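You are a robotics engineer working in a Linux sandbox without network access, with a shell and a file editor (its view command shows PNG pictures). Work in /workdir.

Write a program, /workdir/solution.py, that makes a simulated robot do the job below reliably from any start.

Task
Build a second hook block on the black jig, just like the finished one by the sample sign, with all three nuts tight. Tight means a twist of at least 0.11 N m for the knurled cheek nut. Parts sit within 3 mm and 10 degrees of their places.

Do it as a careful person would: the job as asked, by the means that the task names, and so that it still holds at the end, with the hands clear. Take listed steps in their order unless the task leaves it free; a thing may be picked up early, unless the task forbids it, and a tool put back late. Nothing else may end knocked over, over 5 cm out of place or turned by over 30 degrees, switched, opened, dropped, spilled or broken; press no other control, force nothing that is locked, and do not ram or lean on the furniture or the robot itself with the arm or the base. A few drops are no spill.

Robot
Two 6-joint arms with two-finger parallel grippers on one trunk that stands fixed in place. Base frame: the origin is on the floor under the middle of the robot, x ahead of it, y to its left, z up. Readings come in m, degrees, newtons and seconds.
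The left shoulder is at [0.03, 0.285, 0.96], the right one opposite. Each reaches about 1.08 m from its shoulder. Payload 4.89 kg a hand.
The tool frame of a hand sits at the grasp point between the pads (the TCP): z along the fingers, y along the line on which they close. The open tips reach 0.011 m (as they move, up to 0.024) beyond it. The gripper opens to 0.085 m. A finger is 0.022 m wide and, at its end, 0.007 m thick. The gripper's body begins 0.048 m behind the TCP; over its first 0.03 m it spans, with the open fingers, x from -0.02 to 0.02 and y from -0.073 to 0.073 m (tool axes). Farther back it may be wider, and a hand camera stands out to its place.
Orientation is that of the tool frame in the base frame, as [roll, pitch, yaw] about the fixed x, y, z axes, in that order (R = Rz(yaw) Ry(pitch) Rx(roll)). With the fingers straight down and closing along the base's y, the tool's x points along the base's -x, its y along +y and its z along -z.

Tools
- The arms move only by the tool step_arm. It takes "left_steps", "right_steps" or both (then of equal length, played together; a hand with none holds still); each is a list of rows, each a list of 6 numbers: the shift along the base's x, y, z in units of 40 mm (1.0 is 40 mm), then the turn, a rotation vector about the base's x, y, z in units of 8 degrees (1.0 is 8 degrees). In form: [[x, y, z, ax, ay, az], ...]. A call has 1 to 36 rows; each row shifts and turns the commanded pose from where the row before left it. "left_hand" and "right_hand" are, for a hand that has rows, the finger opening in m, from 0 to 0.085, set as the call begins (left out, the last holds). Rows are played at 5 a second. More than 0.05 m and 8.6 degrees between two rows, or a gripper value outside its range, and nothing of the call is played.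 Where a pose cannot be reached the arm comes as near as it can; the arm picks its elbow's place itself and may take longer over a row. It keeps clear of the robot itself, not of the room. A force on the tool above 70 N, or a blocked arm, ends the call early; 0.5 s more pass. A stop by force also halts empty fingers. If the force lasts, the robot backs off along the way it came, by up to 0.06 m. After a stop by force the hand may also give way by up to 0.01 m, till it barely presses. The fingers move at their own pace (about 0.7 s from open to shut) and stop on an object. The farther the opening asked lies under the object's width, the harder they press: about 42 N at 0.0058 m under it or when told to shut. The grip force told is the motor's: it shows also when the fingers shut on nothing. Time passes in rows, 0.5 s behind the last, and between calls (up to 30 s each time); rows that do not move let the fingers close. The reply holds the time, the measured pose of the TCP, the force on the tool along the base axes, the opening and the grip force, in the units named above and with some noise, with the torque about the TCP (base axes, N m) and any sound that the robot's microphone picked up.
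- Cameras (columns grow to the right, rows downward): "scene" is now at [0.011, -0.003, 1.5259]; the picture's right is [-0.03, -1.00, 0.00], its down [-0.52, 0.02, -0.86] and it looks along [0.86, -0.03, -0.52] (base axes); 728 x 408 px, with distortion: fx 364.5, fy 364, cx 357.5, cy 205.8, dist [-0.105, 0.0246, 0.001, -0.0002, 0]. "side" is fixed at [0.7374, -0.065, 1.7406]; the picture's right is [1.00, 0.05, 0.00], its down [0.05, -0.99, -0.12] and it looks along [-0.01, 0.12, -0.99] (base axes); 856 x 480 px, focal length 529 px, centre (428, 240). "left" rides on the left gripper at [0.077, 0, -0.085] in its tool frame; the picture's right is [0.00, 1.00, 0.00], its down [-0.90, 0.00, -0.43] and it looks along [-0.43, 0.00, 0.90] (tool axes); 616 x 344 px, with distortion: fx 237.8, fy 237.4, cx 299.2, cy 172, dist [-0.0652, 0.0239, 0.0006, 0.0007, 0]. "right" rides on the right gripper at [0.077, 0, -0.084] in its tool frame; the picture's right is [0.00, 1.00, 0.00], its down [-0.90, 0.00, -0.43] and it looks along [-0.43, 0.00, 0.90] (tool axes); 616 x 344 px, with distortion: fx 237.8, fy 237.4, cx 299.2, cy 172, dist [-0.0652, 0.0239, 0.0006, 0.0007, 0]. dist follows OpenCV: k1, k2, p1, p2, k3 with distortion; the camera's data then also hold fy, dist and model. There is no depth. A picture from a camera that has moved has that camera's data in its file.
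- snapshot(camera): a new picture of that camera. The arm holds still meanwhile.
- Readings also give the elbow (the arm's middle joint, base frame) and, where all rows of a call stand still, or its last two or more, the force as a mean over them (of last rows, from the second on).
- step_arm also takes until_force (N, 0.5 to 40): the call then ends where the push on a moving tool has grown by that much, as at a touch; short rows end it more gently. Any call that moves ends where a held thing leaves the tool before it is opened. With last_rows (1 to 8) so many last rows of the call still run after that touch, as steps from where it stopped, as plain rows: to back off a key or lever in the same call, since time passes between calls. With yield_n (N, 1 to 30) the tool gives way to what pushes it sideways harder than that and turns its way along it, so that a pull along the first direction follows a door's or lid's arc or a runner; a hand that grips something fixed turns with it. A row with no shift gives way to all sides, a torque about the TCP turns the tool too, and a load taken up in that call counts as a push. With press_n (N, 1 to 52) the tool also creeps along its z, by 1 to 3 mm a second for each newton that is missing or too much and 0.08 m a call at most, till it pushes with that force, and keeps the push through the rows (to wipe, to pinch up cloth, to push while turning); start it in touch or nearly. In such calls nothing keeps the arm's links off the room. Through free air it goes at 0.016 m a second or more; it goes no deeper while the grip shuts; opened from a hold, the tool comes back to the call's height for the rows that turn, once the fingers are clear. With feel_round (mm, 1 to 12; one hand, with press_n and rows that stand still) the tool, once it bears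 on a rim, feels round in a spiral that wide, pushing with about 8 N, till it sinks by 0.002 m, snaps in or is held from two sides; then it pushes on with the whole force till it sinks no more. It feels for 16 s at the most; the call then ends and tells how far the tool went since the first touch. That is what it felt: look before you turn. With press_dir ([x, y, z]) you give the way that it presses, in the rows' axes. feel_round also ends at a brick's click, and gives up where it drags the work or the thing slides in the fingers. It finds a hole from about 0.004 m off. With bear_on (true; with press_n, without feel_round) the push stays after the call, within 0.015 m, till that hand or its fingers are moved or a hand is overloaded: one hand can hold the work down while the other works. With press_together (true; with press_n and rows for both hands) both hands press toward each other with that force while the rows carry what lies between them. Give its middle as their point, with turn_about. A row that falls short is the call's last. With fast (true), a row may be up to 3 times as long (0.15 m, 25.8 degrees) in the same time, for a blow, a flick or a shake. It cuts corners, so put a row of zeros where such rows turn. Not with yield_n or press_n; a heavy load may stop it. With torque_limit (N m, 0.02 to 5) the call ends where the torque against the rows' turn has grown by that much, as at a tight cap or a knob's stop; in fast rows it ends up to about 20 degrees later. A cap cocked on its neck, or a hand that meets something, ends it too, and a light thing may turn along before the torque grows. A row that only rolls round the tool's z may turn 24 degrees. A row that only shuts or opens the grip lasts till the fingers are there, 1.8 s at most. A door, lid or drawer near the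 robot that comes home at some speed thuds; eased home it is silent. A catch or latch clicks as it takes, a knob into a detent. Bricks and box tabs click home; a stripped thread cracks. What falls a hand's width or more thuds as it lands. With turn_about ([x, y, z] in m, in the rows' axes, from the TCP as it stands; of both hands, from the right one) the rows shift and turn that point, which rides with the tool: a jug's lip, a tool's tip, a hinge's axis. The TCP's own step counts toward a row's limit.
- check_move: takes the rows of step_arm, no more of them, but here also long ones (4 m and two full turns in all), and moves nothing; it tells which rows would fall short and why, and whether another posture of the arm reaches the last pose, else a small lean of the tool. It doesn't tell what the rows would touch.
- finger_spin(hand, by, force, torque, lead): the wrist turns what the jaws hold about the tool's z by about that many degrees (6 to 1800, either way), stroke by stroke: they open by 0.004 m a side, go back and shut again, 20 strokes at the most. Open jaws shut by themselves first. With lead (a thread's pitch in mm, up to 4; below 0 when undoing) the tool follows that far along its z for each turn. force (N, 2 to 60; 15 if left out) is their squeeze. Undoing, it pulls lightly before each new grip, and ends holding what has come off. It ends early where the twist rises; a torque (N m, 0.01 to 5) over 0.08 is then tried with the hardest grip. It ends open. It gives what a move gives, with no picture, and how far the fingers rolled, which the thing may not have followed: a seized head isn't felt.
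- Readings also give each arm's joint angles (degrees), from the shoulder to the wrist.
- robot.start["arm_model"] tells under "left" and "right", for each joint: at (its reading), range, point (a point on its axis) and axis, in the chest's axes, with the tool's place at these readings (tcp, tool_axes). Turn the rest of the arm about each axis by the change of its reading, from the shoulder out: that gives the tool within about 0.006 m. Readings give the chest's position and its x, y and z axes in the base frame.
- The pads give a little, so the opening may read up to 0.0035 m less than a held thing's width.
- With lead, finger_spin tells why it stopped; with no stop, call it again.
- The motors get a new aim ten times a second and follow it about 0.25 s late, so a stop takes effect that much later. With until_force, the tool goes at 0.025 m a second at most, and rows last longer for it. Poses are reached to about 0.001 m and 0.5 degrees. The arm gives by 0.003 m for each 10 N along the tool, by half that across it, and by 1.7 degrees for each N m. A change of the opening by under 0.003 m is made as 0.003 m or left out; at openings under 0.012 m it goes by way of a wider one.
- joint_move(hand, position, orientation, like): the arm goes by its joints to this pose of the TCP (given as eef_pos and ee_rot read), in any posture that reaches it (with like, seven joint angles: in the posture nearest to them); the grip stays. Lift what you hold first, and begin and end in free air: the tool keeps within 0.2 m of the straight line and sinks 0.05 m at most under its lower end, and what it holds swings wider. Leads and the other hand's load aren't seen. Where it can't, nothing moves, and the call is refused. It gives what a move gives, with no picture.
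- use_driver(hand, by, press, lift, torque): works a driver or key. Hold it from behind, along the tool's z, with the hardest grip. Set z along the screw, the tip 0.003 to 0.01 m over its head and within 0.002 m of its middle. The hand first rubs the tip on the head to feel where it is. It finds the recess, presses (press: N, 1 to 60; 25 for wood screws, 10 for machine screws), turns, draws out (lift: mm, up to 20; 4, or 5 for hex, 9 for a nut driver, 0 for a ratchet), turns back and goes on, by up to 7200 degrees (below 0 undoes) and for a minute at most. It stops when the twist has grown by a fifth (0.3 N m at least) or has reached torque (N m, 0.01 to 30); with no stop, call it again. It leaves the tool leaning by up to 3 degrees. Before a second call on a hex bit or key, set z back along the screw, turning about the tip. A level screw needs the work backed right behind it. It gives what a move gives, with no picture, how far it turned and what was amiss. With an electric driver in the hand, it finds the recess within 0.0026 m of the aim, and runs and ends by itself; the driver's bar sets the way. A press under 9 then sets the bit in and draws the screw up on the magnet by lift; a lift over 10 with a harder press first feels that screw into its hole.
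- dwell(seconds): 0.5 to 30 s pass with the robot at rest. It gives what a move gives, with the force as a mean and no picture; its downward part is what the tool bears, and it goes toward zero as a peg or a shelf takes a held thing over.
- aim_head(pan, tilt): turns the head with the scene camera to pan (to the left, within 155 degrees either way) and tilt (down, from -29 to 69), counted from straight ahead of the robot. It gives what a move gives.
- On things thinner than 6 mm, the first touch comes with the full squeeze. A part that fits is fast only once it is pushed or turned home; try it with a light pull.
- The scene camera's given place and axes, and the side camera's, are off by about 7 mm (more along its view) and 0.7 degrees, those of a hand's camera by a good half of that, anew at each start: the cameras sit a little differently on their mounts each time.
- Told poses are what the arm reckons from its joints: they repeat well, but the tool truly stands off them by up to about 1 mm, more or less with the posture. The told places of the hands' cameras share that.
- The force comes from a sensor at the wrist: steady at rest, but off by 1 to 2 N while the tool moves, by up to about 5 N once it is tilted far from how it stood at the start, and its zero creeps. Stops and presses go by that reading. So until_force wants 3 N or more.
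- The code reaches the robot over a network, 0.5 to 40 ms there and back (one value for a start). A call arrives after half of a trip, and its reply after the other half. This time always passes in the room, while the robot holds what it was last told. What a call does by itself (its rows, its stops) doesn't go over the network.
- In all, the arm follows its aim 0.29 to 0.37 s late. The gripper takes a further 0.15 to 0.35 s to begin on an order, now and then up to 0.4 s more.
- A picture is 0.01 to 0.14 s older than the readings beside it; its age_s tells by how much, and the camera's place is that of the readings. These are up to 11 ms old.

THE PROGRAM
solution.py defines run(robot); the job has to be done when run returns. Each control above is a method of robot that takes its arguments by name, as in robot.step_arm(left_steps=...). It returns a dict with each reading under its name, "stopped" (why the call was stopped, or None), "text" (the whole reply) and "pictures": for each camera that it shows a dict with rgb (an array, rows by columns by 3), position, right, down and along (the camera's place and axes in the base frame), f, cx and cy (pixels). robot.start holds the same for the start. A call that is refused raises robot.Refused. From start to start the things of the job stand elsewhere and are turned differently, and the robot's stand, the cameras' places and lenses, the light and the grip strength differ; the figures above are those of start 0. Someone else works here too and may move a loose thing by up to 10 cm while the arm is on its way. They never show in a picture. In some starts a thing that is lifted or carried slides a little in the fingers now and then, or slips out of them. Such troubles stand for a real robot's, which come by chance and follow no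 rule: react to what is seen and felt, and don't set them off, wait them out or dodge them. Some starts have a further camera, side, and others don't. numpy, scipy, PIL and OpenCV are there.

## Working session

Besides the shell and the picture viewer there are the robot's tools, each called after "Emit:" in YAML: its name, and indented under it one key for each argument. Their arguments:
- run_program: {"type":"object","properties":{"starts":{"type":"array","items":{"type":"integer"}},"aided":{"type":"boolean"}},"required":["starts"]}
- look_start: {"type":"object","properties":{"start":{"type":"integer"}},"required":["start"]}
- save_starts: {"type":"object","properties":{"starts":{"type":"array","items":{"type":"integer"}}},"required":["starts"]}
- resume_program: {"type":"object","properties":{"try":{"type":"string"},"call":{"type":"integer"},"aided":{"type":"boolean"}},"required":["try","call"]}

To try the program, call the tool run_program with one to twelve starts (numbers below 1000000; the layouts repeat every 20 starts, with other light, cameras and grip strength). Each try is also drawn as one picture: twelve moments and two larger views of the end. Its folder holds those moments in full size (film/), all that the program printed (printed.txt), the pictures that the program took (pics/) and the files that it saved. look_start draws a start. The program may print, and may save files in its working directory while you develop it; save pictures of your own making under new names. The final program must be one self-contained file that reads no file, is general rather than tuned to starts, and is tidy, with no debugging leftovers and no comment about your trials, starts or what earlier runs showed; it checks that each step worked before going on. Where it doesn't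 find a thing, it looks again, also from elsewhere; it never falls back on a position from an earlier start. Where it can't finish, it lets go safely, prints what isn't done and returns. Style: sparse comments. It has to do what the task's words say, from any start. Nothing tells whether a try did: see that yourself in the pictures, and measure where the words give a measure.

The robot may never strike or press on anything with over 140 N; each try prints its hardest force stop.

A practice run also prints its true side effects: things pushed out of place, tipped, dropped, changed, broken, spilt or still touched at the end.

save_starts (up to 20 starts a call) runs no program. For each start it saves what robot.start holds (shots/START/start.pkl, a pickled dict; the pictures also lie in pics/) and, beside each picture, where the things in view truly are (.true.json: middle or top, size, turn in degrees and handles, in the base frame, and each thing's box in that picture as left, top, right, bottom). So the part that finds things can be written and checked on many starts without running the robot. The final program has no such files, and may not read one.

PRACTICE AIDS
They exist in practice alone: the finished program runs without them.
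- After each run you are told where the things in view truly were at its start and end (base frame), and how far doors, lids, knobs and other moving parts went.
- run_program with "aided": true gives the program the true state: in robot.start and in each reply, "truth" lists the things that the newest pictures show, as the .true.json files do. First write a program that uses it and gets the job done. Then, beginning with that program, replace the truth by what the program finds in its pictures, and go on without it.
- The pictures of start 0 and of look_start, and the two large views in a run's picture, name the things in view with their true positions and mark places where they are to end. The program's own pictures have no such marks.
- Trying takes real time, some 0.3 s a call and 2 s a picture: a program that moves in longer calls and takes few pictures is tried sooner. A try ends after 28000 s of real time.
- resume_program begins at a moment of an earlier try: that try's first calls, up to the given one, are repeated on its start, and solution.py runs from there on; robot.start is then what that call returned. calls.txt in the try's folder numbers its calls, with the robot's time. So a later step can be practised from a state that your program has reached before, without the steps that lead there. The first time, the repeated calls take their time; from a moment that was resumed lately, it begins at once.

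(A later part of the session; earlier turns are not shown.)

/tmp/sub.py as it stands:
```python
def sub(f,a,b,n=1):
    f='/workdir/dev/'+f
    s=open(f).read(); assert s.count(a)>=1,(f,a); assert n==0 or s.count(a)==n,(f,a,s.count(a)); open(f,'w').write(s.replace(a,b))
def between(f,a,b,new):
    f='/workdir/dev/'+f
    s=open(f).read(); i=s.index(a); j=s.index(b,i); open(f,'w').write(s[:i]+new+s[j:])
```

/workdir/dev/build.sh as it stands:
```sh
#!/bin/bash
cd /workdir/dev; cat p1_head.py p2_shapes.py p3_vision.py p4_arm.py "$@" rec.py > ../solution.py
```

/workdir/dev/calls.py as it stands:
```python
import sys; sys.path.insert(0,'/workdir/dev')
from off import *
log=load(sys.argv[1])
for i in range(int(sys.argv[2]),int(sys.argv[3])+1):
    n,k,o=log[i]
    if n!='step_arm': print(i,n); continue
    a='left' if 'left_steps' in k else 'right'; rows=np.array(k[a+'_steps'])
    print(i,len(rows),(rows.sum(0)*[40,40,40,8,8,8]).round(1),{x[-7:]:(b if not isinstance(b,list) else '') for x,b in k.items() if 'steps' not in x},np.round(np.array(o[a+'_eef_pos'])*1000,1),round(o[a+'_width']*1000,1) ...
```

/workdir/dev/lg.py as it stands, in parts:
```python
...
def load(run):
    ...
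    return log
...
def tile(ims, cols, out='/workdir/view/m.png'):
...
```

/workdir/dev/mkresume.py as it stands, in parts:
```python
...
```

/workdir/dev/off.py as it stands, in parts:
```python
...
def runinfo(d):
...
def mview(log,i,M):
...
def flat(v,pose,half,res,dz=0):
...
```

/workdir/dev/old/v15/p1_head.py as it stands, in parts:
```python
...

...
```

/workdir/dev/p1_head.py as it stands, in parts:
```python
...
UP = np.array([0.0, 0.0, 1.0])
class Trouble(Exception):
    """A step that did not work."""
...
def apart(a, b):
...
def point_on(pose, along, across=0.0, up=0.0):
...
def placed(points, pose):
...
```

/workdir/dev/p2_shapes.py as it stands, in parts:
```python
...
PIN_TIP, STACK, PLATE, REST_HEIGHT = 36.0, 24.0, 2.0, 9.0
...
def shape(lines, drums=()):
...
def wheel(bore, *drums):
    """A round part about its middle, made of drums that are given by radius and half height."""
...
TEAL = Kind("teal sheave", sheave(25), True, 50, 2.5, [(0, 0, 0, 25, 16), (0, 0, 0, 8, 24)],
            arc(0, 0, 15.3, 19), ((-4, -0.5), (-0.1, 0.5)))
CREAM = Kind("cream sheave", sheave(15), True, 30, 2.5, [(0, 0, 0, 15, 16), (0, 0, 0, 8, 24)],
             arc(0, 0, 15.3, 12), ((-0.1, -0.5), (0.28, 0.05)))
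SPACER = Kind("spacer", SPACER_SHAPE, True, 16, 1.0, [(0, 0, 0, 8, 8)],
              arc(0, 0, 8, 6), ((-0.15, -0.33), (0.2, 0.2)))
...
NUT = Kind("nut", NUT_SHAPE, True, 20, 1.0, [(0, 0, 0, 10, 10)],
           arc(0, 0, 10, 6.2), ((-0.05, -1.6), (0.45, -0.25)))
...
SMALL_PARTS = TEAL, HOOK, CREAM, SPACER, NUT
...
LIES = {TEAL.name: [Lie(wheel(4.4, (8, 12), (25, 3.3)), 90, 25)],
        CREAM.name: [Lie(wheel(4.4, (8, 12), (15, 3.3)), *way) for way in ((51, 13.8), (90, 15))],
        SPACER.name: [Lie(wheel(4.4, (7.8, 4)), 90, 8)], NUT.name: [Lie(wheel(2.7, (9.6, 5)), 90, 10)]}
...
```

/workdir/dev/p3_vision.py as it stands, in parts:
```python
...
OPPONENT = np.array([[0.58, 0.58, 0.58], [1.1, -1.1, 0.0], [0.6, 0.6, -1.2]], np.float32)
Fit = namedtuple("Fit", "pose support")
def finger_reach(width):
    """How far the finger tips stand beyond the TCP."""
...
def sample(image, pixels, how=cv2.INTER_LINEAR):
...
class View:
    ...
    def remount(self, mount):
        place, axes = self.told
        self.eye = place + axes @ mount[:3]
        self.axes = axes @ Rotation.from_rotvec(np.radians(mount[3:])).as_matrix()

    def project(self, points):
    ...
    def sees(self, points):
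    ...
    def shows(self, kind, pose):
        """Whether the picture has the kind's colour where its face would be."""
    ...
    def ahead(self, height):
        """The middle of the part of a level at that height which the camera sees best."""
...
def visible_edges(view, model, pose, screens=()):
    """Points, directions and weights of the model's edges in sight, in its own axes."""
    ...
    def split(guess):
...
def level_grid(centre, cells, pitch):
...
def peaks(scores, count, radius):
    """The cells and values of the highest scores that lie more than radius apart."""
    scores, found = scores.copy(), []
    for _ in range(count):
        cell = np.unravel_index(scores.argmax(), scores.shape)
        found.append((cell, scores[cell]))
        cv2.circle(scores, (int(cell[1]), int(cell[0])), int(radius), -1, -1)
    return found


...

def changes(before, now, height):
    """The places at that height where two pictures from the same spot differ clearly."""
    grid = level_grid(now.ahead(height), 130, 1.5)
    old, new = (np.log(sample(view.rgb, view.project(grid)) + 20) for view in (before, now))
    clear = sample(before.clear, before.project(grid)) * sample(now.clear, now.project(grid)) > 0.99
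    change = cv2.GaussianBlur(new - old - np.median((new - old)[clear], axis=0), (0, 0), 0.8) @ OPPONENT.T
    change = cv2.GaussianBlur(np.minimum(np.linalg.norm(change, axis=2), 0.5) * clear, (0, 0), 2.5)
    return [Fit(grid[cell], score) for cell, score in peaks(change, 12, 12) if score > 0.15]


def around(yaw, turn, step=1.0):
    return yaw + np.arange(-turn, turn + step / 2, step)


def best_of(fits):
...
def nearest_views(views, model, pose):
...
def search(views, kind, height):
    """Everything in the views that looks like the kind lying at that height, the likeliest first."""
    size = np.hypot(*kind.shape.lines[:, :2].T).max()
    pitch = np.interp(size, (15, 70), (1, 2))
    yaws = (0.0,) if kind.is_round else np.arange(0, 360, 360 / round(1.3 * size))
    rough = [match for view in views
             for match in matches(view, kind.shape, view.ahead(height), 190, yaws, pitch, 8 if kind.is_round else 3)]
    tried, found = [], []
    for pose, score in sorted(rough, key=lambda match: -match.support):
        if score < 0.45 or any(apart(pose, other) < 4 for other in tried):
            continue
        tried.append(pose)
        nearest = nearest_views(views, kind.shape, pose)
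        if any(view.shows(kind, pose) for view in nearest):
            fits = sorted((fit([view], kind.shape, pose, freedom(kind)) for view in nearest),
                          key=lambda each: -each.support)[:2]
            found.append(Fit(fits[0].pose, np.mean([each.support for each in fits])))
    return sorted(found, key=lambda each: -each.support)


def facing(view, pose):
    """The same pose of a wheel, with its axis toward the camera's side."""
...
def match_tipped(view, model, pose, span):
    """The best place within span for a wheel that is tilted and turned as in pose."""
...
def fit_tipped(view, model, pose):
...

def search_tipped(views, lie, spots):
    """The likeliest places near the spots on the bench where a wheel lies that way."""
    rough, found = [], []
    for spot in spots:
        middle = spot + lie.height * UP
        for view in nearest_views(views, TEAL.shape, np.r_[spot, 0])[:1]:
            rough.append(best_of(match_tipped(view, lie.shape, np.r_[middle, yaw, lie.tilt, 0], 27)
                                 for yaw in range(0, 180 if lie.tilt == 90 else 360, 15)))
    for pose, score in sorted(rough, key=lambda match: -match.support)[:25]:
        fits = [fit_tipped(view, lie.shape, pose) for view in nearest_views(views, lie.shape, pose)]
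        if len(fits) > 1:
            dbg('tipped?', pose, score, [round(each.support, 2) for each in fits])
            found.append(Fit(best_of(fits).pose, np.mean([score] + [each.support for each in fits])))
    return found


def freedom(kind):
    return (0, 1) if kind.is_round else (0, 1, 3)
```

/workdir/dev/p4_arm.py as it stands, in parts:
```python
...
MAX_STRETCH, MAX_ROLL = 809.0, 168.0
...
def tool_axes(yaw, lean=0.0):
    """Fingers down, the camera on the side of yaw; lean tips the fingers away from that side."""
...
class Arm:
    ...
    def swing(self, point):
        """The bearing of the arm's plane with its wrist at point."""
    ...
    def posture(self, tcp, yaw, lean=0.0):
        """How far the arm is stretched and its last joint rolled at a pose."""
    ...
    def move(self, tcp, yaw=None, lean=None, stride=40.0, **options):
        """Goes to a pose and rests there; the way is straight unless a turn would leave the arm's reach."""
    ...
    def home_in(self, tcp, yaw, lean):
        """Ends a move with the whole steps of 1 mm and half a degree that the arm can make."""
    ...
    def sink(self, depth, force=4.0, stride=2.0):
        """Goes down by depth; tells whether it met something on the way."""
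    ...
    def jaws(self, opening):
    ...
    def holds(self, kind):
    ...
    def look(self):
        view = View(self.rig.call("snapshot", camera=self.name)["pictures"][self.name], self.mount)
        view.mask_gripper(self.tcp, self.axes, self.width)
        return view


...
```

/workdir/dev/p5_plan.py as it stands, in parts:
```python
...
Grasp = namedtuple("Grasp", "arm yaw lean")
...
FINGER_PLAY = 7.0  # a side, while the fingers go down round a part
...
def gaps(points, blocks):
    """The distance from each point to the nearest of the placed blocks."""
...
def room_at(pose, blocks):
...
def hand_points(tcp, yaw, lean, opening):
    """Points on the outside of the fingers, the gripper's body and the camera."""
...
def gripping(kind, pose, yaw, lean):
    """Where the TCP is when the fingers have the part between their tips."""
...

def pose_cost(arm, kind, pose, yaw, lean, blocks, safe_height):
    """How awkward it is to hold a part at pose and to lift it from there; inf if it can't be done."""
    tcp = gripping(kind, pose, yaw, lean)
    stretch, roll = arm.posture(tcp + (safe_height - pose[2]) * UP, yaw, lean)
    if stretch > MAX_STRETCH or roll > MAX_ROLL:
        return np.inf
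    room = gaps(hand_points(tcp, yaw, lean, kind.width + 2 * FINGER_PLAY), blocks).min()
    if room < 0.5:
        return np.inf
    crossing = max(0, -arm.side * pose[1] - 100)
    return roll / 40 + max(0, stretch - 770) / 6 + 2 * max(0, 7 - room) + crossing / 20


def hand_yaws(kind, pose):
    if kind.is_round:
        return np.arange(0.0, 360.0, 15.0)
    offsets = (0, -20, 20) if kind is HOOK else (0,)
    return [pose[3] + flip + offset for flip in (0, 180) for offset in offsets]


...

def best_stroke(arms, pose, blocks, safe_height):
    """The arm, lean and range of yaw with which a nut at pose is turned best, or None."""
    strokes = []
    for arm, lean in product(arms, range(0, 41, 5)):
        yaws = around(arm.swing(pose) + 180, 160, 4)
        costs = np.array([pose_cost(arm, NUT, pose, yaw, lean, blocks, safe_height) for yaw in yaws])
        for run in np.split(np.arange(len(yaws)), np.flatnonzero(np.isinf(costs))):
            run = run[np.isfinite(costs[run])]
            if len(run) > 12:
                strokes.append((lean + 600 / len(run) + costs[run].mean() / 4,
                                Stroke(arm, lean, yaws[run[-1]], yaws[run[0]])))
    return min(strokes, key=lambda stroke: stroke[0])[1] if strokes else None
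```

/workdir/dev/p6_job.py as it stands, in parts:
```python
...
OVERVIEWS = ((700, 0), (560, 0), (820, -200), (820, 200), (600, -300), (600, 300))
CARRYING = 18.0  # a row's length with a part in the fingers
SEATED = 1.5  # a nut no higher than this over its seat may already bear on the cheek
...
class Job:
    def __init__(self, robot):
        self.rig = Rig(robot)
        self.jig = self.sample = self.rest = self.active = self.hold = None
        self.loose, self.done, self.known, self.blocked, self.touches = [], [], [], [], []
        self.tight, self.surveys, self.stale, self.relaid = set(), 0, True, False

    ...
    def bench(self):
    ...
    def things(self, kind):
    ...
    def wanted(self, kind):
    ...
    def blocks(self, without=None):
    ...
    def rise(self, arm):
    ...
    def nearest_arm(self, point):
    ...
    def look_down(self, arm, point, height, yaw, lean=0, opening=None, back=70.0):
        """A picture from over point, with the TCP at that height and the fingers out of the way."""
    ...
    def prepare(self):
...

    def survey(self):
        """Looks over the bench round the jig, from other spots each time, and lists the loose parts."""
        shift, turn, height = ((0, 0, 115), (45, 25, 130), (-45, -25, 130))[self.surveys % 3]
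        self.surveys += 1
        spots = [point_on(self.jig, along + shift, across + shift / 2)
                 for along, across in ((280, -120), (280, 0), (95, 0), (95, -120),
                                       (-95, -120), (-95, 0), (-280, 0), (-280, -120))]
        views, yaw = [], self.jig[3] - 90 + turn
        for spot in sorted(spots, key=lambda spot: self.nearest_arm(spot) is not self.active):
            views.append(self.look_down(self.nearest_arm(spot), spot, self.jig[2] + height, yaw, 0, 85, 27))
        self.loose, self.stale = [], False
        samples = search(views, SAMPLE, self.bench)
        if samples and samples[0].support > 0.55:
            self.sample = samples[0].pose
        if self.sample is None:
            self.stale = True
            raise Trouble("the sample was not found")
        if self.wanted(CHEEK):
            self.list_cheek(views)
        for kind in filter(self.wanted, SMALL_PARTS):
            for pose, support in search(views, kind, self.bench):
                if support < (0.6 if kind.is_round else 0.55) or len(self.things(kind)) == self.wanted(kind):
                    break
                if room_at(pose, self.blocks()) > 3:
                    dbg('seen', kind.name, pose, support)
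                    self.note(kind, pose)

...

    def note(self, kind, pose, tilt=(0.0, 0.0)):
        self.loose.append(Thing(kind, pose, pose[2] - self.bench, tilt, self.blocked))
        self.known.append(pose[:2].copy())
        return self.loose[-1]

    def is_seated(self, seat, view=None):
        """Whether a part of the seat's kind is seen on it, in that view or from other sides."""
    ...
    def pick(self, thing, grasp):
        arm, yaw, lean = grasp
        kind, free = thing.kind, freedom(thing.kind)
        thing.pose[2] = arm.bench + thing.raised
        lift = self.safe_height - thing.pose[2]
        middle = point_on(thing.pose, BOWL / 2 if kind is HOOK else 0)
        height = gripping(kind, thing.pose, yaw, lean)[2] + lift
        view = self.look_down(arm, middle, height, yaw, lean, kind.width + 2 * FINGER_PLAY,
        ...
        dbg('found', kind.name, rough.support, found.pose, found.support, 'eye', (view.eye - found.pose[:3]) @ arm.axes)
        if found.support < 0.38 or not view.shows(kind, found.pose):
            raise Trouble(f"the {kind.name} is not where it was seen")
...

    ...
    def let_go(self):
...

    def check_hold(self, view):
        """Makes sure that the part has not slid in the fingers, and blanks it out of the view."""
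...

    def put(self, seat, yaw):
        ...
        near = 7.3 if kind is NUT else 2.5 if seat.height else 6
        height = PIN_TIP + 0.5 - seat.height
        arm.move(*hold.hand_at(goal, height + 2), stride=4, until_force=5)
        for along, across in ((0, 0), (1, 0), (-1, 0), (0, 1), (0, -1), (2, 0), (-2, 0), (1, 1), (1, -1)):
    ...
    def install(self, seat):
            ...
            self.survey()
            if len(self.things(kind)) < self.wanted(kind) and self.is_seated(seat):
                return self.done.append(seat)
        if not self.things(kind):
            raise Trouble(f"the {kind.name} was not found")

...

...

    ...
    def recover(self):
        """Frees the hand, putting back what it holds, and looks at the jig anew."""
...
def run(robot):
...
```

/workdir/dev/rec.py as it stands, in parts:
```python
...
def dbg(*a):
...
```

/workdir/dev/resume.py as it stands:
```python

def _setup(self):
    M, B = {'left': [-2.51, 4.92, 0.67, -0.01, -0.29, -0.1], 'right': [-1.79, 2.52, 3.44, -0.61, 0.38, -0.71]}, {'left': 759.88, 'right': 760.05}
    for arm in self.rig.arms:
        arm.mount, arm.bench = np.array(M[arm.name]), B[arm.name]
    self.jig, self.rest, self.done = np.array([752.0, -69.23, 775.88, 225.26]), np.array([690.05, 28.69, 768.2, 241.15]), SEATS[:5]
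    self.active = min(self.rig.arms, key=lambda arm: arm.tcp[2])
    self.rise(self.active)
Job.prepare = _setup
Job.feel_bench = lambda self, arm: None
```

View /workdir/view/m.png

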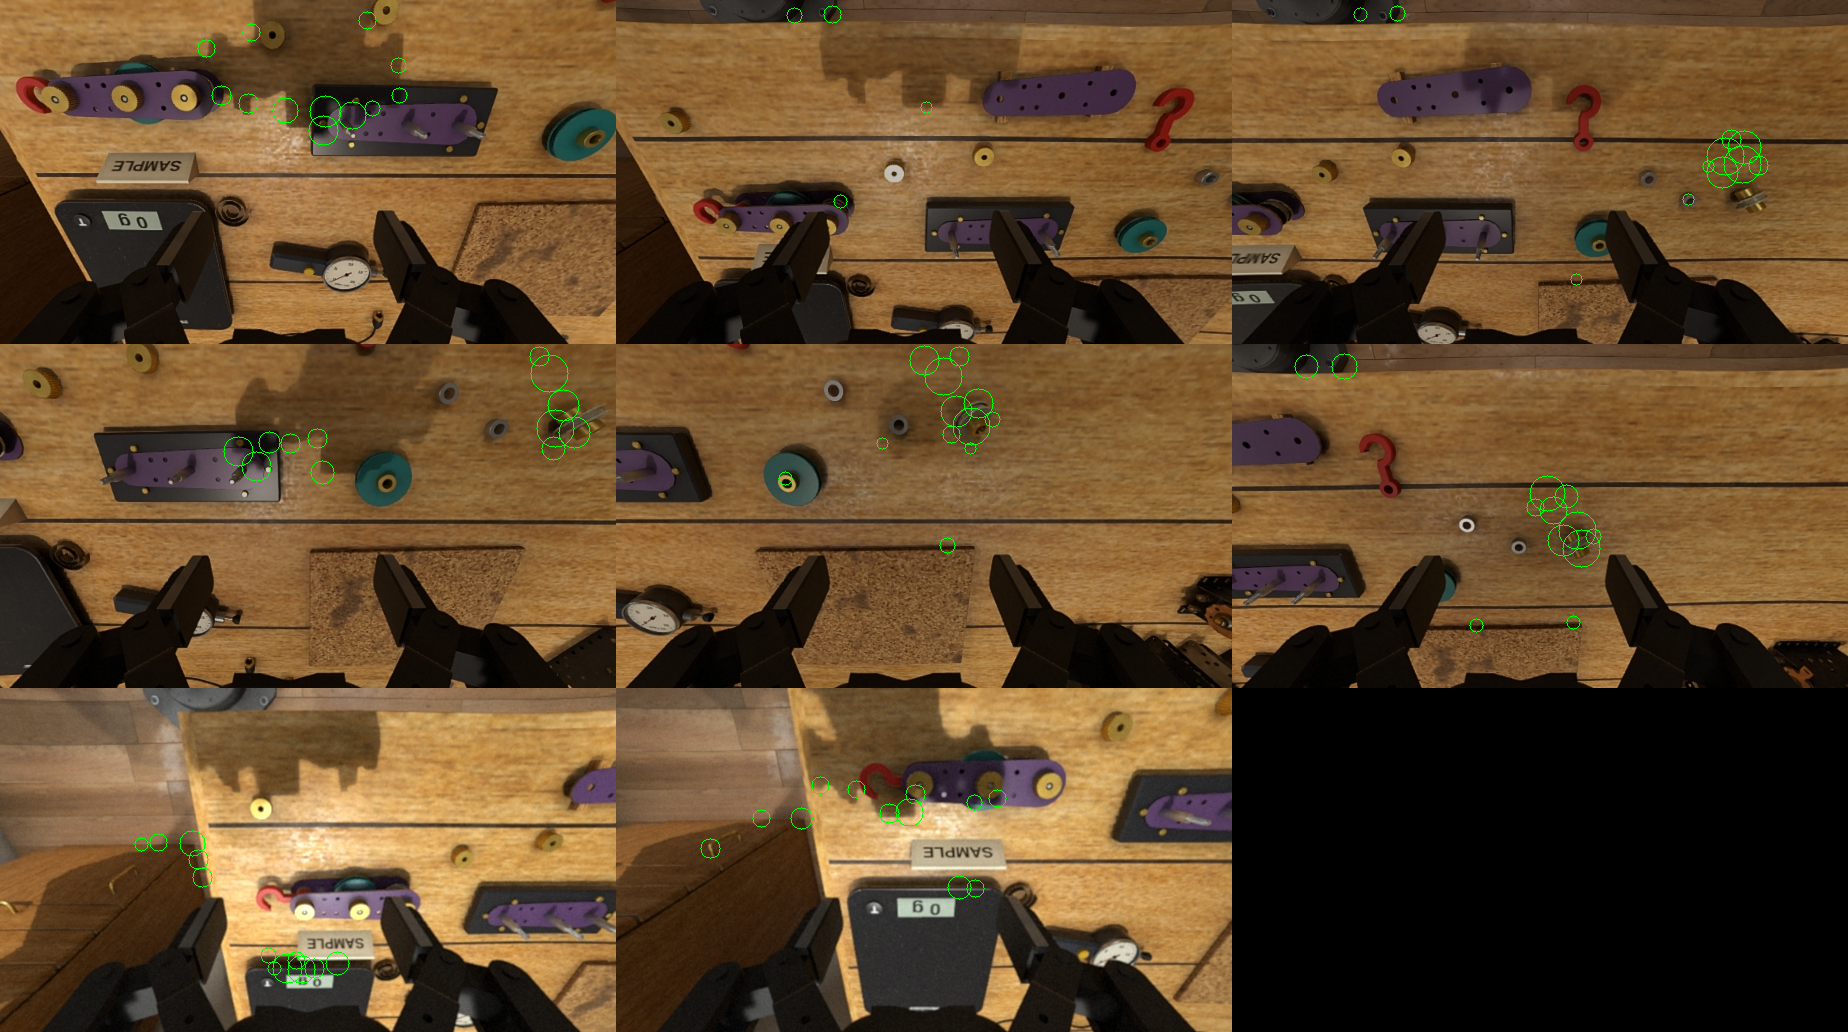

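```bash
cd /workdir; cat > /tmp/e3.py <<'E'
exec(open('/tmp/sub.py').read())
between('p3_vision.py','def changes(','def around(','''def changes(before, now, centre):
    """The places on centre's level that differ between two sets of pictures from the same spots."""
    grid = level_grid(centre, 330, 1.5)
    least = np.full(grid.shape[:2], np.inf, np.float32)
    for views in zip(before, now):
        old, new = (np.log(sample(view.rgb, view.project(grid)) + 20) for view in views)
        clear = np.prod([sample(view.clear, view.project(grid)) for view in views], axis=0) > 0.99
        clear &= np.linalg.norm(grid - views[0].ahead(centre[2]), axis=2) < 200
        change = cv2.GaussianBlur(new - old - np.median((new - old)[clear], axis=0), (0, 0), 0.8) @ OPPONENT.T
        change = cv2.GaussianBlur(np.minimum(np.linalg.norm(change, axis=2), 0.5), (0, 0), 2.5)
        least[clear] = np.minimum(least, change)[clear]
    least[np.isinf(least)] = 0
    return [Fit(grid[cell], score) for cell, score in peaks(least, 40, 14) if score > 0.12]


''')
between('p3_vision.py','def search_tipped(','def freedom(','''def search_tipped(views, kind, places):
    """How a round part may lie at each of the changed places on the bench."""
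    found = []
    for lie, (place, change) in product(LIES[kind.name], places):
        middle = place + lie.height * UP
        nearest = nearest_views(views, lie.shape, np.r_[middle, 0])
        if nearest:
            rough = best_of(match_tipped(nearest[0], lie.shape, np.r_[middle, yaw, lie.tilt, 0], kind.width / 2)
                            for yaw in range(0, 180 if lie.tilt == 90 else 360, 10))
            fits = [fit_tipped(view, lie.shape, rough.pose) for view in nearest]
            support = np.mean([rough.support] + [each.support for each in fits])
            dbg('tipped?', rough.pose, change, rough.support, [round(each.support, 2) for each in fits])
            found.append((Fit(best_of(fits).pose, support + change / 2), lie))
    return sorted(found, key=lambda pair: -pair[0].support)


''')
between('p5_plan.py','def pose_cost(','def hand_yaws(','''def cradling(kind, pose, yaw, lean):
    """Where the TCP is when the finger tips reach just past the middle of a tipped wheel."""
    return pose[:3] - (finger_reach(kind.width) - kind.width / 5) * tool_axes(yaw, lean)[:, 2]


def hand_cost(arm, kind, tcp, yaw, lean, blocks, lift):
    """How awkward it is to have the fingers round a part at tcp and to lift them; inf if it can't be done."""
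    stretch, roll = arm.posture(tcp + lift * UP, yaw, lean)
    if stretch > MAX_STRETCH or roll > MAX_ROLL:
        return np.inf
    room = gaps(hand_points(tcp, yaw, lean, kind.width + 2 * FINGER_PLAY), blocks).min()
    return roll / 40 + max(0, stretch - 770) / 6 + 2 * max(0, 7 - room) if room >= 0.5 else np.inf


def pose_cost(arm, kind, pose, yaw, lean, blocks, safe_height):
    crossing = max(0, -arm.side * pose[1] - 100)
    return hand_cost(arm, kind, gripping(kind, pose, yaw, lean), yaw, lean, blocks, safe_height - pose[2]) + crossing / 20


''')
sub('p5_plan.py','''def best_stroke(''','''def best_righting(arms, kind, pose, blocks, lift):
    """The grasp across a tipped wheel and the lean from which it falls flat, or None."""
    ways = []
    for arm, flip, first, turn in product(arms, (0, 180), range(-30, 31, 5), (-50, 50)):
        yaw, last = pose[3] + flip, first + turn
        if abs(last) <= 40 and (pose[4] == 90 or (turn > 0) == (flip > 0)):
            ways.append((sum(hand_cost(arm, kind, cradling(kind, pose, yaw, lean), yaw, lean, blocks, lift) + lean ** 2 / 100
                             for lean in (first, last)), Grasp(arm, yaw, first), last))
    cost, *way = min(ways, key=lambda way: way[0])
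    return way if np.isfinite(cost) else None


def best_stroke(''')
between('p6_job.py','    def survey(self):','        self.loose, self.stale = [], False','''    def tour(self, shift, turn, height):
        """Pictures of the bench round the place where the jig first stood."""
        if self.site is None:
            self.site = self.jig.copy()
        spots = [point_on(self.site, along + shift, across + shift / 2)
                 for along, across in ((280, -120), (280, 0), (95, 0), (95, -120),
                                       (-95, -120), (-95, 0), (-280, 0), (-280, -120))]
        views = {}
        for index, spot in sorted(enumerate(spots), key=lambda pair: self.nearest_arm(pair[1]) is not self.active):
            arm = self.nearest_arm(spot)
            views[index] = self.look_down(arm, spot, self.site[2] + height, self.site[3] - 90 + turn, 0, 85, 27)
        return [views[index] for index in sorted(views)]

    def survey(self):
        """Looks over the bench, from other spots each time, and lists the loose parts."""
        views = self.tour(*TOURS[self.surveys % len(TOURS)])
        if not self.surveys:
            self.first_views = views
        self.surveys += 1
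''')
sub('p6_job.py','''CARRYING = ''','''TOURS = ((0, 0, 115), (45, 25, 130), (-45, -25, 130))
CARRYING = ''')
sub('p6_job.py','''        self.jig = self.sample = self.rest = self.active = self.hold = None
        self.loose, self.done, self.known, self.blocked, self.touches = [], [], [], [], []''','''        self.jig = self.site = self.sample = self.rest = self.active = self.hold = self.offered = None
        self.loose, self.done, self.first_views = [], [], []
        self.known, self.tried, self.blocked, self.touches = [], [], [], []''')
sub('p6_job.py','''    def check_hold(self, view):''','''    def find_tipped(self, kind):
        """Looks for a round part that lies on its side where the bench has changed since the first look."""
        views = self.tour(*TOURS[0])
        for first, view in zip(self.first_views, views):
            first.remount(view.mount)
        places = [Fit(place - 8 * UP, change) for place, change
                  in changes(self.first_views, views, np.r_[self.site[:2], self.bench + 8])
                  if room_at(place, self.blocks()) > 3]
        found = [(support - self.doubt(pose), pose, lie) for (pose, support), lie in search_tipped(views, kind, places)]
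        if not found or max(each[0] for each in found) < 0.55:
            raise Trouble(f"the {kind.name} was not found")
        return max(found, key=lambda each: each[0])[1:]

    def right(self, kind, pose, lie):
        """Takes a tipped wheel across its rim and leans the hand till the wheel falls flat."""
        dbg('=== right', kind.name, pose)
        self.tried.append(pose[:2].copy())
        lift = self.safe_height - self.bench
        way = best_righting(self.rig.arms, kind, pose, self.blocks(), lift)
        if not way:
            raise Trouble(f"the {kind.name} is out of reach")
        (arm, yaw, first), last = way
        pose[2] = arm.bench + lie.height
        view = self.look_down(arm, pose, cradling(kind, pose, yaw, first)[2] + lift, yaw, first, kind.width + 2 * FINGER_PLAY)
        found = fit_tipped(view, lie.shape, match_tipped(view, lie.shape, pose, 8).pose)
        dbg('tipped', arm.name, yaw, first, last, found.pose, found.support)
        if found.support < 0.35:
            raise Trouble(f"the {kind.name} is not where it was seen")
        pose, yaw = found.pose, yaw + found.pose[3] - pose[3]
        tcp = cradling(kind, pose, yaw, first)
        arm.move(tcp + lift * UP, yaw, first)
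        arm.move(tcp + 4 * UP, yaw, first, stride=4, until_force=5)
        arm.home_in(tcp + 4 * UP, yaw, first)
        if arm.sink(4, 3, 1):
            arm.move(arm.tcp + UP)
        arm.jaws(kind.width - 8)
        dbg('cradled', arm.width, arm.lowest - arm.bench, arm.tcp - tcp); arm.look()  # dbg
        if not arm.holds(kind):
            raise Trouble(f"the {kind.name} is not gripped well")
        arm.move(tcp + 10 * UP, stride=5)
        arm.move(cradling(kind, pose, yaw, last) + 10 * UP, yaw, last, stride=5)
        arm.sink(30, 3, 1)
        dbg('leaned', arm.width, arm.lowest - arm.bench); arm.look()  # dbg
        arm.jaws(kind.width + 9)
        self.rise(arm)

    def check_hold(self, view):''')
sub('p6_job.py','''            if len(self.things(kind)) < self.wanted(kind) and self.is_seated(seat):
                return self.done.append(seat)
''','''            if seat is self.offered and len(self.things(kind)) < self.wanted(kind) and self.is_seated(seat):
                return self.done.append(seat)
        if not self.things(kind) and kind.is_round:
            self.right(kind, *self.find_tipped(kind))
            self.survey()
''')
sub('p6_job.py','''        height = PIN_TIP + 0.5 - seat.height
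''','''        height, self.offered = PIN_TIP + 0.5 - seat.height, seat
''')
sub('p6_job.py','''            for pose, support in search(views, kind, self.bench):
                if support < (0.6 if kind.is_round else 0.55) or len(self.things(kind)) == self.wanted(kind):
                    break
                if room_at(pose, self.blocks()) > 3:
''','''            found = [Fit(pose, support - self.doubt(pose)) for pose, support in search(views, kind, self.bench)]
            for pose, support in sorted(found, key=lambda each: -each.support):
                if support < (0.6 if kind.is_round else 0.55) or len(self.things(kind)) == self.wanted(kind):
                    break
                if room_at(pose, self.blocks()) > 3:
''')
sub('p6_job.py','''    def note(self, kind''','''    def doubt(self, pose):
        """What counts against a match at a place where the hand has already gone for a part."""
        return 0.12 * any(apart(pose, place) < 5 for place in self.tried)

    def note(self, kind''')
sub('p6_job.py','''        thing.pose[2] = arm.bench + thing.raised
''','''        thing.pose[2] = arm.bench + thing.raised
        self.tried.append(thing.pose[:2].copy())
''')
sub('p6_job.py','if found.support < 0.38 or not view.shows(kind, found.pose):','if found.support < (0.38 if view.shows(kind, found.pose) else 0.65):')
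sub('p3_vision.py','''        place, axes = self.told
''','''        self.mount, (place, axes) = mount, self.told
''')
sub('p3_vision.py','''    return sorted(found, key=lambda pair: -pair[0].support)
''','''    return found
''')
sub('p3_vision.py','''    return sorted(found, key=lambda each: -each.support)
''','''    return found
''')
sub('p6_job.py','''        if samples and samples[0].support > 0.55:
            self.sample = samples[0].pose''','''        if samples and best_of(samples).support > 0.55:
            self.sample = best_of(samples).pose''')
E
python3 /tmp/e3.py
cat > dev/extip.py <<'E'
ATTEMPTS = 4
SPIN = False
_tips = {'cream sheave': [(26, -26)], 'teal sheave': [(35, -54)], 'lower spacer': [(35, -54)], 'upper spacer': [(-35, 45)], 'middle nut': [(35, -54)]}
def _tip(self, kind, first, last, turn):
    thing = min(self.things(kind), key=lambda t: apart(t.pose, self.nearest_arm(t.pose).foot))
    arm = self.nearest_arm(thing.pose)
    yaws = [y for y in arm.swing(thing.pose) + 180 + np.arange(-120, 121, 10)]
    def cost(y): return sum(hand_cost(arm, kind, gripping(kind, thing.pose, y, l), y, l, self.blocks(thing), 62) for l in (first, last))
    yaw = min(yaws, key=cost); dbg('tip', kind.name, yaw, cost(yaw))
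    self.pick(thing, Grasp(arm, yaw, first))
    hold = self.hold; half = {16: 4, 20: 5}.get(kind.width, 12)
    mid = hold.pose()[:3] + half * UP; off = (mid - arm.tcp) @ arm.axes
    goal = np.r_[hold.origin[:2], arm.bench + kind.width / 2]
    arm.move(goal + 20 * UP - tool_axes(arm.yaw, last) @ off, arm.yaw, last, stride=10)
    arm.sink(30, 3, 1)
    dbg('TIPPED', kind.name, arm.tcp + arm.axes @ off, arm.yaw)
    arm.look()
    self.let_go(); arm.look()
    self.stale = True
def _build(self):
    self.prepare(); self.survey()
    for kind, a, b in _PLAN:
        try: _tip(self, kind, a, b, 0)
        except Trouble as t: dbg('tip failed', t); self.recover()
    self.survey()
    for kind, a, b in _PLAN:
        for _ in range(3):
            if len(self.things(kind)) == self.wanted(kind): break
            try: self.right(kind, *self.find_tipped(kind))
            except Trouble as t: dbg('right failed', t); self.recover()
            self.survey()
        print(kind.name, len(self.things(kind)), 'after', _)
_PLAN = [(CREAM, 26, -26), (SPACER, 35, -54), (NUT, 35, -54), (TEAL, 35, -54)]
Job.build = _build
E
python3 dev/mkresume.py runs/025_start107 49 0; dev/build.sh p5_plan.py p6_job.py cfg.py resume.py extip.py; python3 -c "import solution"; sed -n 48,52p runs/025_start107/calls.txt
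```

```text
48 114.5 s step_arm
49 117.1 s step_arm
50 119.1 s step_arm
51 123.2 s step_arm
52 127.1 s step_arm
```

Emit:
resume_program:
  try: "025_start107"
  call: 49

```text
start 107: the program ran to its end; ended at 406 s after 147 calls; force stops 0; side effects: none; picture: runs/026_start107/film.png
truly, at the start (base frame, m): small cream sheave middle [0.87, 0.385, 0.772], turned 70.0 degrees; large teal sheave middle [0.846, 0.225, 0.772], turned 28.0 degrees; hook spacer middle [0.883, 0.326, 0.764], turned -146.0 degrees; red hook middle [0.734, 0.299, 0.764], turned 140.0 degrees; hook spacer middle [0.828, 0.308, 0.764], turned -156.0 degrees; front cheek middle [0.638, 0.234, 0.77], turned -131.0 degrees; knurled cheek nut middle [0.638, 0.152, 0.765], turned -165.0 degrees; knurled cheek nut middle [0.589, 0.078, 0.765], turned -81.0 degrees; knurled cheek nut middle [0.408, -0.031, 0.765], turned 170.0 degrees; sample sign middle [0.58, -0.092, 0.773], turned -135.0 degrees; kitchen scale tare button middle [0.561, -0.194, 0.779], slid to -0.0 (shut 0.0, open 0.002); finished hook block middle [0.528, -0.045, 0.779], turned -135.0 degrees; cheek rest middle [0.635, 0.231, 0.764], turned -131.0 degrees; broken mainspring middle [0.674, -0.077, 0.764], turned -135.0 degrees; kitchen scale middle [0.661, -0.216, 0.769], turned -135.0 degrees; zero button middle [0.782, -0.067, 0.783], slid to -0.0 (shut 0.0, open 0.003)
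truly, at the end (base frame, m): 
truly, parts that move: kitchen scale tare button slides from 0 (shut) to 2 (open) mm: -0 at the start, -0 to -0 on the way, -0 at the end; zero button slides from 0 (shut) to 3 (open) mm: -0 at the start, -0 to -0 on the way, -0 at the end; tachometer spindle turns from 0 (shut) to 360 (open) degrees: -0 at the start, -0 to -0 on the way, -0 at the end; tachometer pointer turns from 0 (shut) to 270 (open) degrees: 0 at the start, 0 to 0 on the way, 0 at the end; smooth black clockwork motor winding square turns from 0 (shut) to -360 (open) degrees: 0 at the start, 0 to 0 on the way, 0 at the end; outer terminal nut turns from 0 (shut) to 360 (open) degrees: -0 at the start, -0 to -0 on the way, -0 at the end
cream sheave 1 after 0
spacer 2 after 0
nut 3 after 0
teal sheave 1 after 1
The hook block is built and its three nuts are tight.
cpu 43.5
```

```bash
cd /workdir; grep -v "tipped?" runs/026_start107/dbg.txt | grep -vE "found|close|touch|gripped|seen front" | cut -c1-150; grep "tipped?" runs/026_start107/dbg.txt | cut -c1-150 | head -30; python3 - <<'E'
import re,subprocess
ids=[]
for l in open('runs/026_start107/dbg.txt'):
    m=re.match(r'\[(\d+)\] (TIPPED|cradled|leaned)',l)
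    if m: ids+=[int(m[1])+1]+([int(m[1])+4] if m[2]=='TIPPED' else [])
subprocess.run(['python3','dev/lg.py','runs/026_start107','1.5','5','200,110,400,290']+list(map(str,ids)))
E
```

```text
[18] seen teal sheave [846.83, 224.21, 759.9, 0.0] 0.89
[18] seen hook [750.34, 288.72, 759.9, 141.2] 0.82
[18] seen cream sheave [870.31, 386.15, 759.9, 0.0] 0.77
[18] seen spacer [828.21, 307.66, 759.9, 0.0] 0.96
[18] seen spacer [883.89, 325.82, 759.9, 0.0] 0.9
[18] seen nut [638.43, 152.68, 759.9, 0.0] 0.92
[18] seen nut [589.87, 78.09, 759.9, 0.0] 0.89
[18] seen nut [407.97, -31.01, 759.9, 0.0] 0.85
[18] tip cream sheave 247.12 2.89
[29] tip failed a part slipped from the fingers
[31] jig 0.74 [716.88, 109.59, 776.83, 225.45] 0.76
[31] tip spacer 251.62 3.0
[44] TIPPED spacer [826.56, 306.91, 778.17] 251.44
[48] tip nut 233.31 0.8
[60] tip failed a part slipped from the fingers
[64] jig 0.74 [717.11, 109.91, 776.83, 225.36] 0.72
[64] tip teal sheave 255.54 3.58
[78] TIPPED teal sheave [845.47, 226.98, 786.27] 255.95
[99] seen hook [749.14, 288.29, 760.83, 141.18] 0.84
[99] seen cream sheave [878.92, 428.17, 760.83, 0.0] 0.79
[99] seen spacer [833.08, 323.91, 760.83, 0.0] 0.95
[99] seen spacer [883.19, 326.56, 760.83, 0.0] 0.92
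[99] seen nut [589.24, 78.55, 760.83, 0.0] 0.92
[99] seen nut [638.32, 152.12, 760.83, 0.0] 0.86
[99] seen nut [670.87, -76.78, 760.83, 0.0] 0.61
[116] === right teal sheave [840.36, 227.89, 785.83, 75.86, 90.0, 0.0]
[118] tipped left 255.86 -25 25 [840.33, 228.94, 785.83, 75.99, 90.0, 0.0] 0.74
[122] cradled 49.5 10.51 [-0.16, -0.2, -0.29]
[126] leaned 49.5 5.11
[146] seen teal sheave [838.8, 223.04, 760.83, 0.0] 0.92
[146] seen hook [749.72, 287.76, 760.83, 141.08] 0.81
[146] seen cream sheave [879.35, 427.36, 760.83, 0.0] 0.75
[146] seen spacer [882.74, 326.35, 760.83, 0.0] 0.95
[146] seen spacer [832.92, 323.78, 760.83, 0.0] 0.9
[146] seen nut [638.31, 152.58, 760.83, 0.0] 0.91
[146] seen nut [589.97, 78.26, 760.83, 0.0] 0.9
[116] tipped? [839.42, 230.54, 785.83, 80.0, 90.0, 0.0] 0.5 0.37 [np.float64(0.53), np.float64(0.72), np.float64(0.68)]
[116] tipped? [839.42, 227.04, 785.83, 80.0, 90.0, 0.0] 0.5 0.28 [np.float64(0.54), np.float64(0.71), np.float64(0.38)]
[116] tipped? [858.42, 223.54, 785.83, 90.0, 90.0, 0.0] 0.5 0.33 [np.float64(0.26), np.float64(0.23), np.float64(0.23)]
[116] tipped? [831.92, 328.04, 785.83, 150.0, 90.0, 0.0] 0.47 0.24 [np.float64(0.25), np.float64(0.16), np.float64(0.32)]
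[116] tipped? [887.92, 199.04, 785.83, 140.0, 90.0, 0.0] 0.47 0.32 [np.float64(0.29), np.float64(0.25), np.float64(0.32)]
[116] tipped? [413.92, -22.46, 785.83, 130.0, 90.0, 0.0] 0.46 0.35 [np.float64(0.35)]
[116] tipped? [857.42, 388.54, 785.83, 140.0, 90.0, 0.0] 0.45 0.24 [np.float64(0.26), np.float64(0.27)]
[116] tipped? [843.42, 227.04, 785.83, 90.0, 90.0, 0.0] 0.4 0.42 [np.float64(0.57), np.float64(0.34), np.float64(0.35)]
[116] tipped? [857.92, 389.54, 785.83, 130.0, 90.0, 0.0] 0.31 0.21 [np.float64(0.28), np.float64(0.26)]
[116] tipped? [839.42, 228.54, 785.83, 80.0, 90.0, 0.0] 0.27 0.37 [np.float64(0.54), np.float64(0.71), np.float64(0.66)]
[116] tipped? [597.92, -143.96, 785.83, 150.0, 90.0, 0.0] 0.26 0.26 [np.float64(0.33), np.float64(0.26)]
[116] tipped? [370.92, -50.96, 785.83, 40.0, 90.0, 0.0] 0.24 0.27 [np.float64(0.31)]
[116] tipped? [416.92, -20.46, 785.83, 140.0, 90.0, 0.0] 0.22 0.33 [np.float64(0.34), np.float64(0.27)]
[116] tipped? [403.92, -48.96, 785.83, 140.0, 90.0, 0.0] 0.2 0.36 [np.float64(0.31)]
[116] tipped? [857.92, 389.54, 785.83, 140.0, 90.0, 0.0] 0.2 0.22 [np.float64(0.28), np.float64(0.28)]
```

View /workdir/view/m.png

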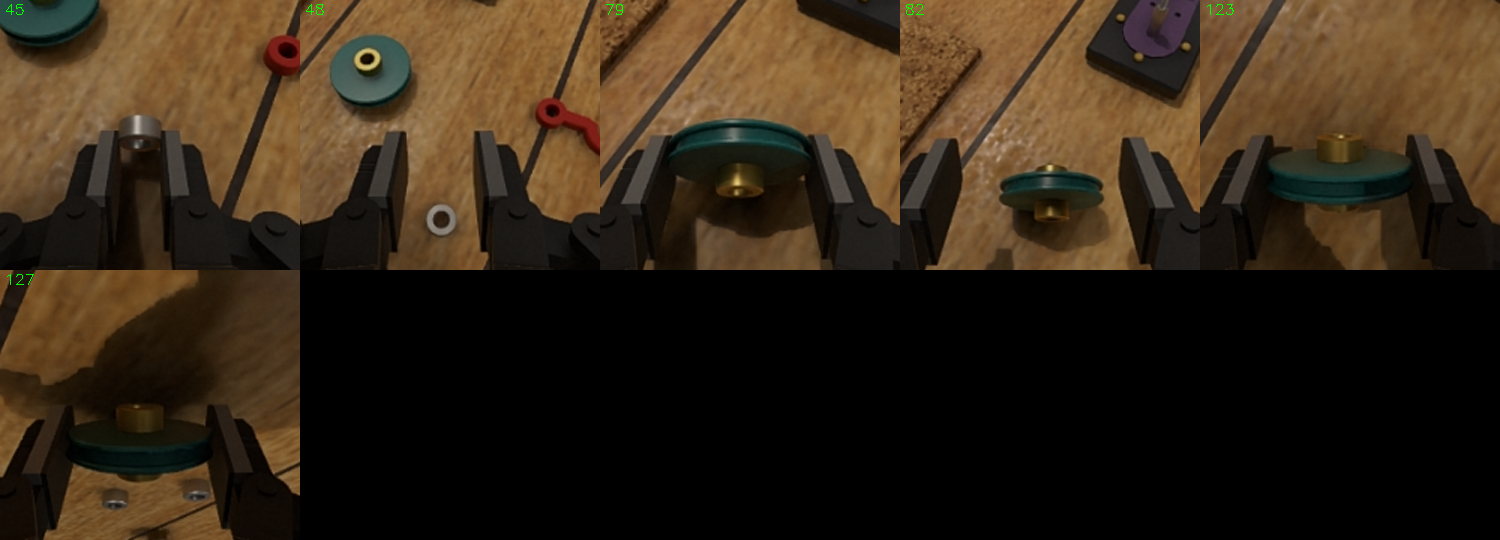

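```bash
cd /workdir; python3 dev/calls.py runs/026_start107 56 61 | cut -c1-190; python3 - <<'E'
import sys; sys.path.insert(0,'/workdir/dev')
from off import *
log=load('runs/026_start107'); L,M=runinfo('runs/025_start107'); ims=[]
for i in range(50,100):
    if log[i][0]=='snapshot':
        v=mview(log,i,M)
        if v.sees(np.array([[408,-31,765.]]))[0]: ims.append(cv2.putText(v.rgb[:,:,::-1].astype(np.uint8).copy(),str(i),(4,14),0,0.5,(0,255,0),1))
tile(ims[-6:],3)
E
```

```text
56 3 [ 0.   0.   1.6  0.  -0.  -0. ] {} [404.8 -35.5 787. ] 33.9 0.1 [0.2, 0.6, 0.2] -0.03 
57 2 [0. 0. 0. 0. 0. 0.] {'ht_hand': 0.012} [404.8 -35.5 787. ] 19.9 20.8 [0.3, 0.3, 0.2] 0.0 
58 snapshot
59 7 [-0.  -0.  62.9  0.1 -0.1 -0. ] {} [404.7 -35.6 849.7] 19.9 21.1 [0.3, 0.2, -1.2] -0.02 
60 36 [ 14.   18.8 -44.8 -59.7  44.5  -0. ] {} [412.2 -27.3 828.4] 12.1 0.1 [-0.6, 0.0, -0.3] 0.01 stopped in row 18 (right hand): the held thing lef
61 3 [ 0.   0.  19.1  0.1  0.1  0. ] {} [412.3 -27.1 847.3] 12.1 0.1 [-0.2, 0.0, -1.1] -0.01 
```

View /workdir/view/m.png

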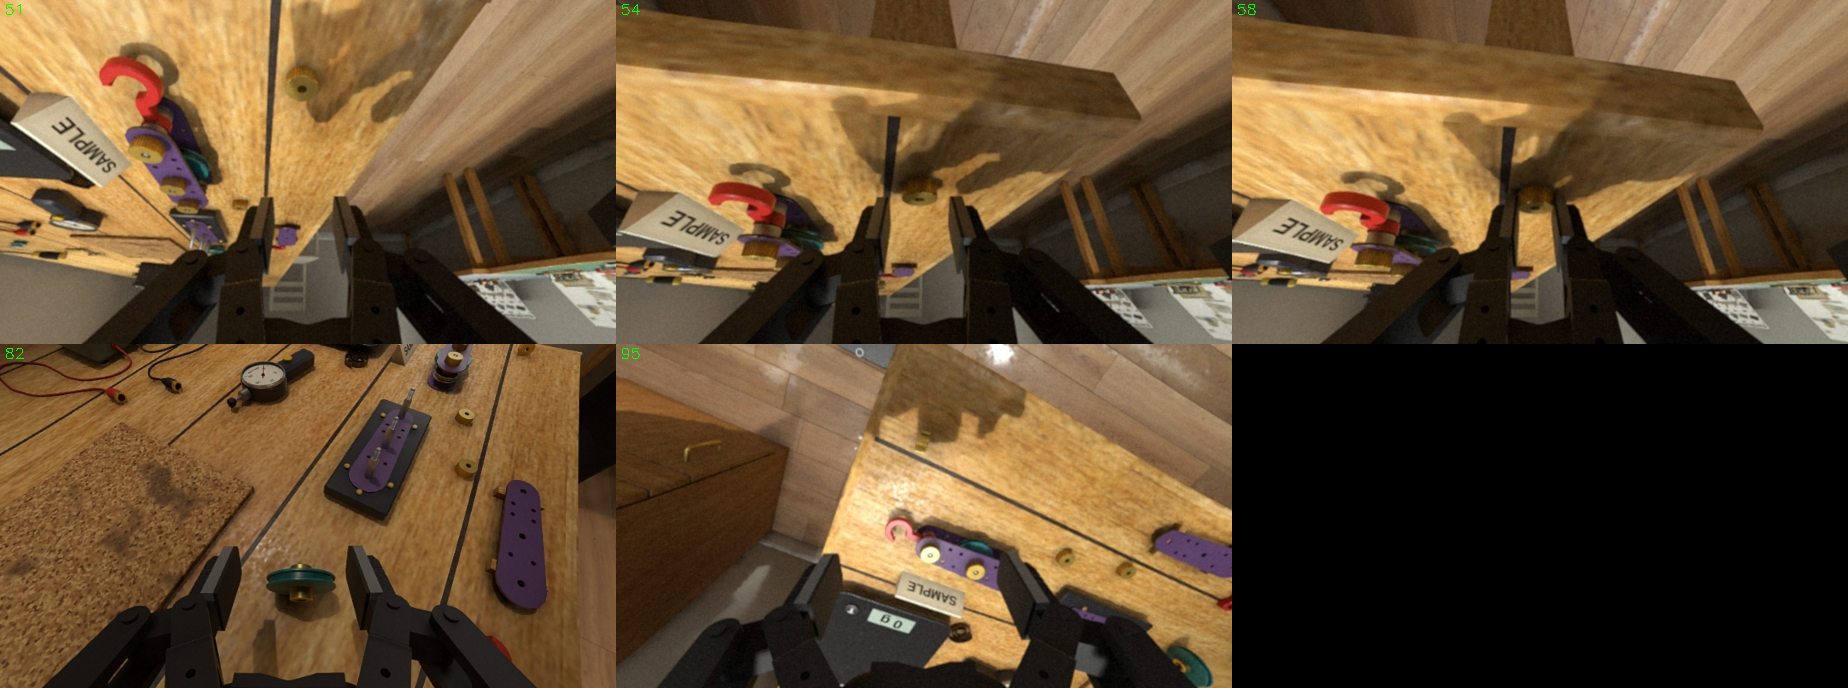

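```bash
cd /workdir; cat > /tmp/tip.py <<'E'
import sys,time; sys.path.insert(0,'/workdir/dev')
from off import *
def dbg(*a): D.append(a)
import off; off.dbg=dbg
d=sys.argv[1]; log=load(d); L,M=runinfo(sys.argv[2]); jig=M['left'][1]
def views(lo,hi): return [mview(log,i,M) for i in range(lo,hi+1) if log[i][0]=='snapshot']
a=list(map(int,sys.argv[3:7])); B=views(a[2],a[3]); A=views(a[0],a[1]); A=[min(A,key=lambda a:np.linalg.norm(a.eye-b.eye)) for b in B]
print([round(np.linalg.norm(a.eye-b.eye),1) for a,b in zip(A,B)])
t=time.time(); C=changes(A,B,np.r_[jig[:2],jig[2]-8]); print(round(time.time()-t,1),[(*c.pose[:2].round().astype(int).tolist(),round(float(c.support),2)) for c in C])
P=[Fit(p-8*UP,c) for p,c in C]; ims=[]; n=4
for nm in sys.argv[7].split(','):
    kind=[k for k in SMALL_PARTS if k.name.startswith(nm)][0]
    D=[]; t=time.time(); F=search_tipped(B,kind,P); print(nm,'time %.1f'%(time.time()-t))
    for k in sorted(range(len(F)),key=lambda k:-F[k][0].support)[:n]:
        f,lie=F[k]; print('  ',f.pose[:5],round(f.support,2),round(float(D[k][2]),2),round(float(D[k][3]),2),np.array(D[k][4]))
        v=nearest_views(B,lie.shape,f.pose)[0]; p=facing(v,f.pose)
        c=np.round(v.project(p[:3])).astype(int); h=24; sc=5
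        im=cv2.warpAffine(v.rgb,np.float32([[sc,0,-sc*(c[0]-h)],[0,sc,-sc*(c[1]-h)]]),(2*h*sc,2*h*sc),flags=cv2.INTER_CUBIC).clip(0,255).astype(np.uint8)[:,:,::-1].copy()
        for q in v.project(placed(visible_edges(v,lie.shape,p)[0],p)): cv2.circle(im,tuple(map(int,((q-c+h)*sc).round())),1,(0,255,0),-1)
        cv2.putText(im,f'{nm} {lie.tilt} {f.support:.2f}',(4,14),0,0.5,(0,255,255),1); ims.append(im)
tile(ims,n*(2 if len(ims)>4 else 1))
E
python3 /tmp/tip.py runs/026_start107 runs/025_start107 1 18 100 116 nut,spacer,cream
```

```text
[np.float64(2.1), np.float64(0.8), np.float64(1.4), np.float64(0.2), np.float64(2.0), np.float64(0.8), np.float64(0.5), np.float64(0.4)]
1.0 [(832, 219, 0.5), (847, 245, 0.5), (850, 207, 0.49), (828, 309, 0.47), (867, 221, 0.47), (405, -36, 0.46), (862, 390, 0.45), (879, 417, 0.43), (868, 242, 0.4), (832, 330, 0.37), (870, 437, 0.37), (892, 434, 0.36), (882, 381, 0.31), (826, 240, 0.27), (574, -159, 0.26), (351, -34, 0.24), (408, -15, 0.22), (280, -24, 0.22), (679, -84, 0.21), (307, 2, 0.21), (250, -54, 0.2), (384, -34, 0.2), (265, -39, 0.2), (864, 369, 0.2), (328, 21, 0.19), (510, 200, 0.19), (850, 539, 0.18), (529, 219, 0.18), (865, 554, 0.18), (835, 524, 0.18), (349, 42, 0.18), (571, 263, 0.17), (891, 579, 0.17), (930, 164, 0.16), (609, 302, 0.15), (493, 185, 0.15), (384, 75, 0.15), (751, 443, 0.14), (795, 482, 0.14), (556, 248, 0.14)]
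nut time 1.0
   [671.44 -79.94 770.83  92.94  90.  ] 0.63 0.21 0.47 [0.62 0.49]
   [831.18 319.39 770.83 154.48  90.  ] 0.63 0.47 0.31 [0.39 0.42 0.45]
   [887.81 425.26 770.83 148.69  90.  ] 0.63 0.43 0.37 [0.5  0.38]
   [401.14 -45.94 770.83 136.55  90.  ] 0.62 0.46 0.38 [0.46 0.35]
spacer time 0.9
   [880.23 417.   768.83  80.32  90.  ] 0.73 0.43 0.55 [0.63 0.37]
   [834.87 218.93 768.83  68.04  90.  ] 0.72 0.5 0.39 [0.49 0.26 0.74]
   [868.62 224.09 768.83  90.32  90.  ] 0.71 0.47 0.66 [0.71 0.33 0.2 ]
   [877.8  438.61 768.83  99.44  90.  ] 0.67 0.37 0.48 [0.62 0.34]
cream time 3.0
   [ 567.23 -154.69  774.63  317.68   51.  ] 0.65 0.26 0.47 [0.64 0.43]
   [887.82 422.57 774.63 144.41  51.  ] 0.64 0.43 0.47 [0.49 0.33]
   [889.16 425.25 774.63 162.37  51.  ] 0.63 0.36 0.47 [0.5  0.36]
   [668.4  -71.89 774.63  95.98  51.  ] 0.6 0.21 0.57 [0.58 0.33]
```

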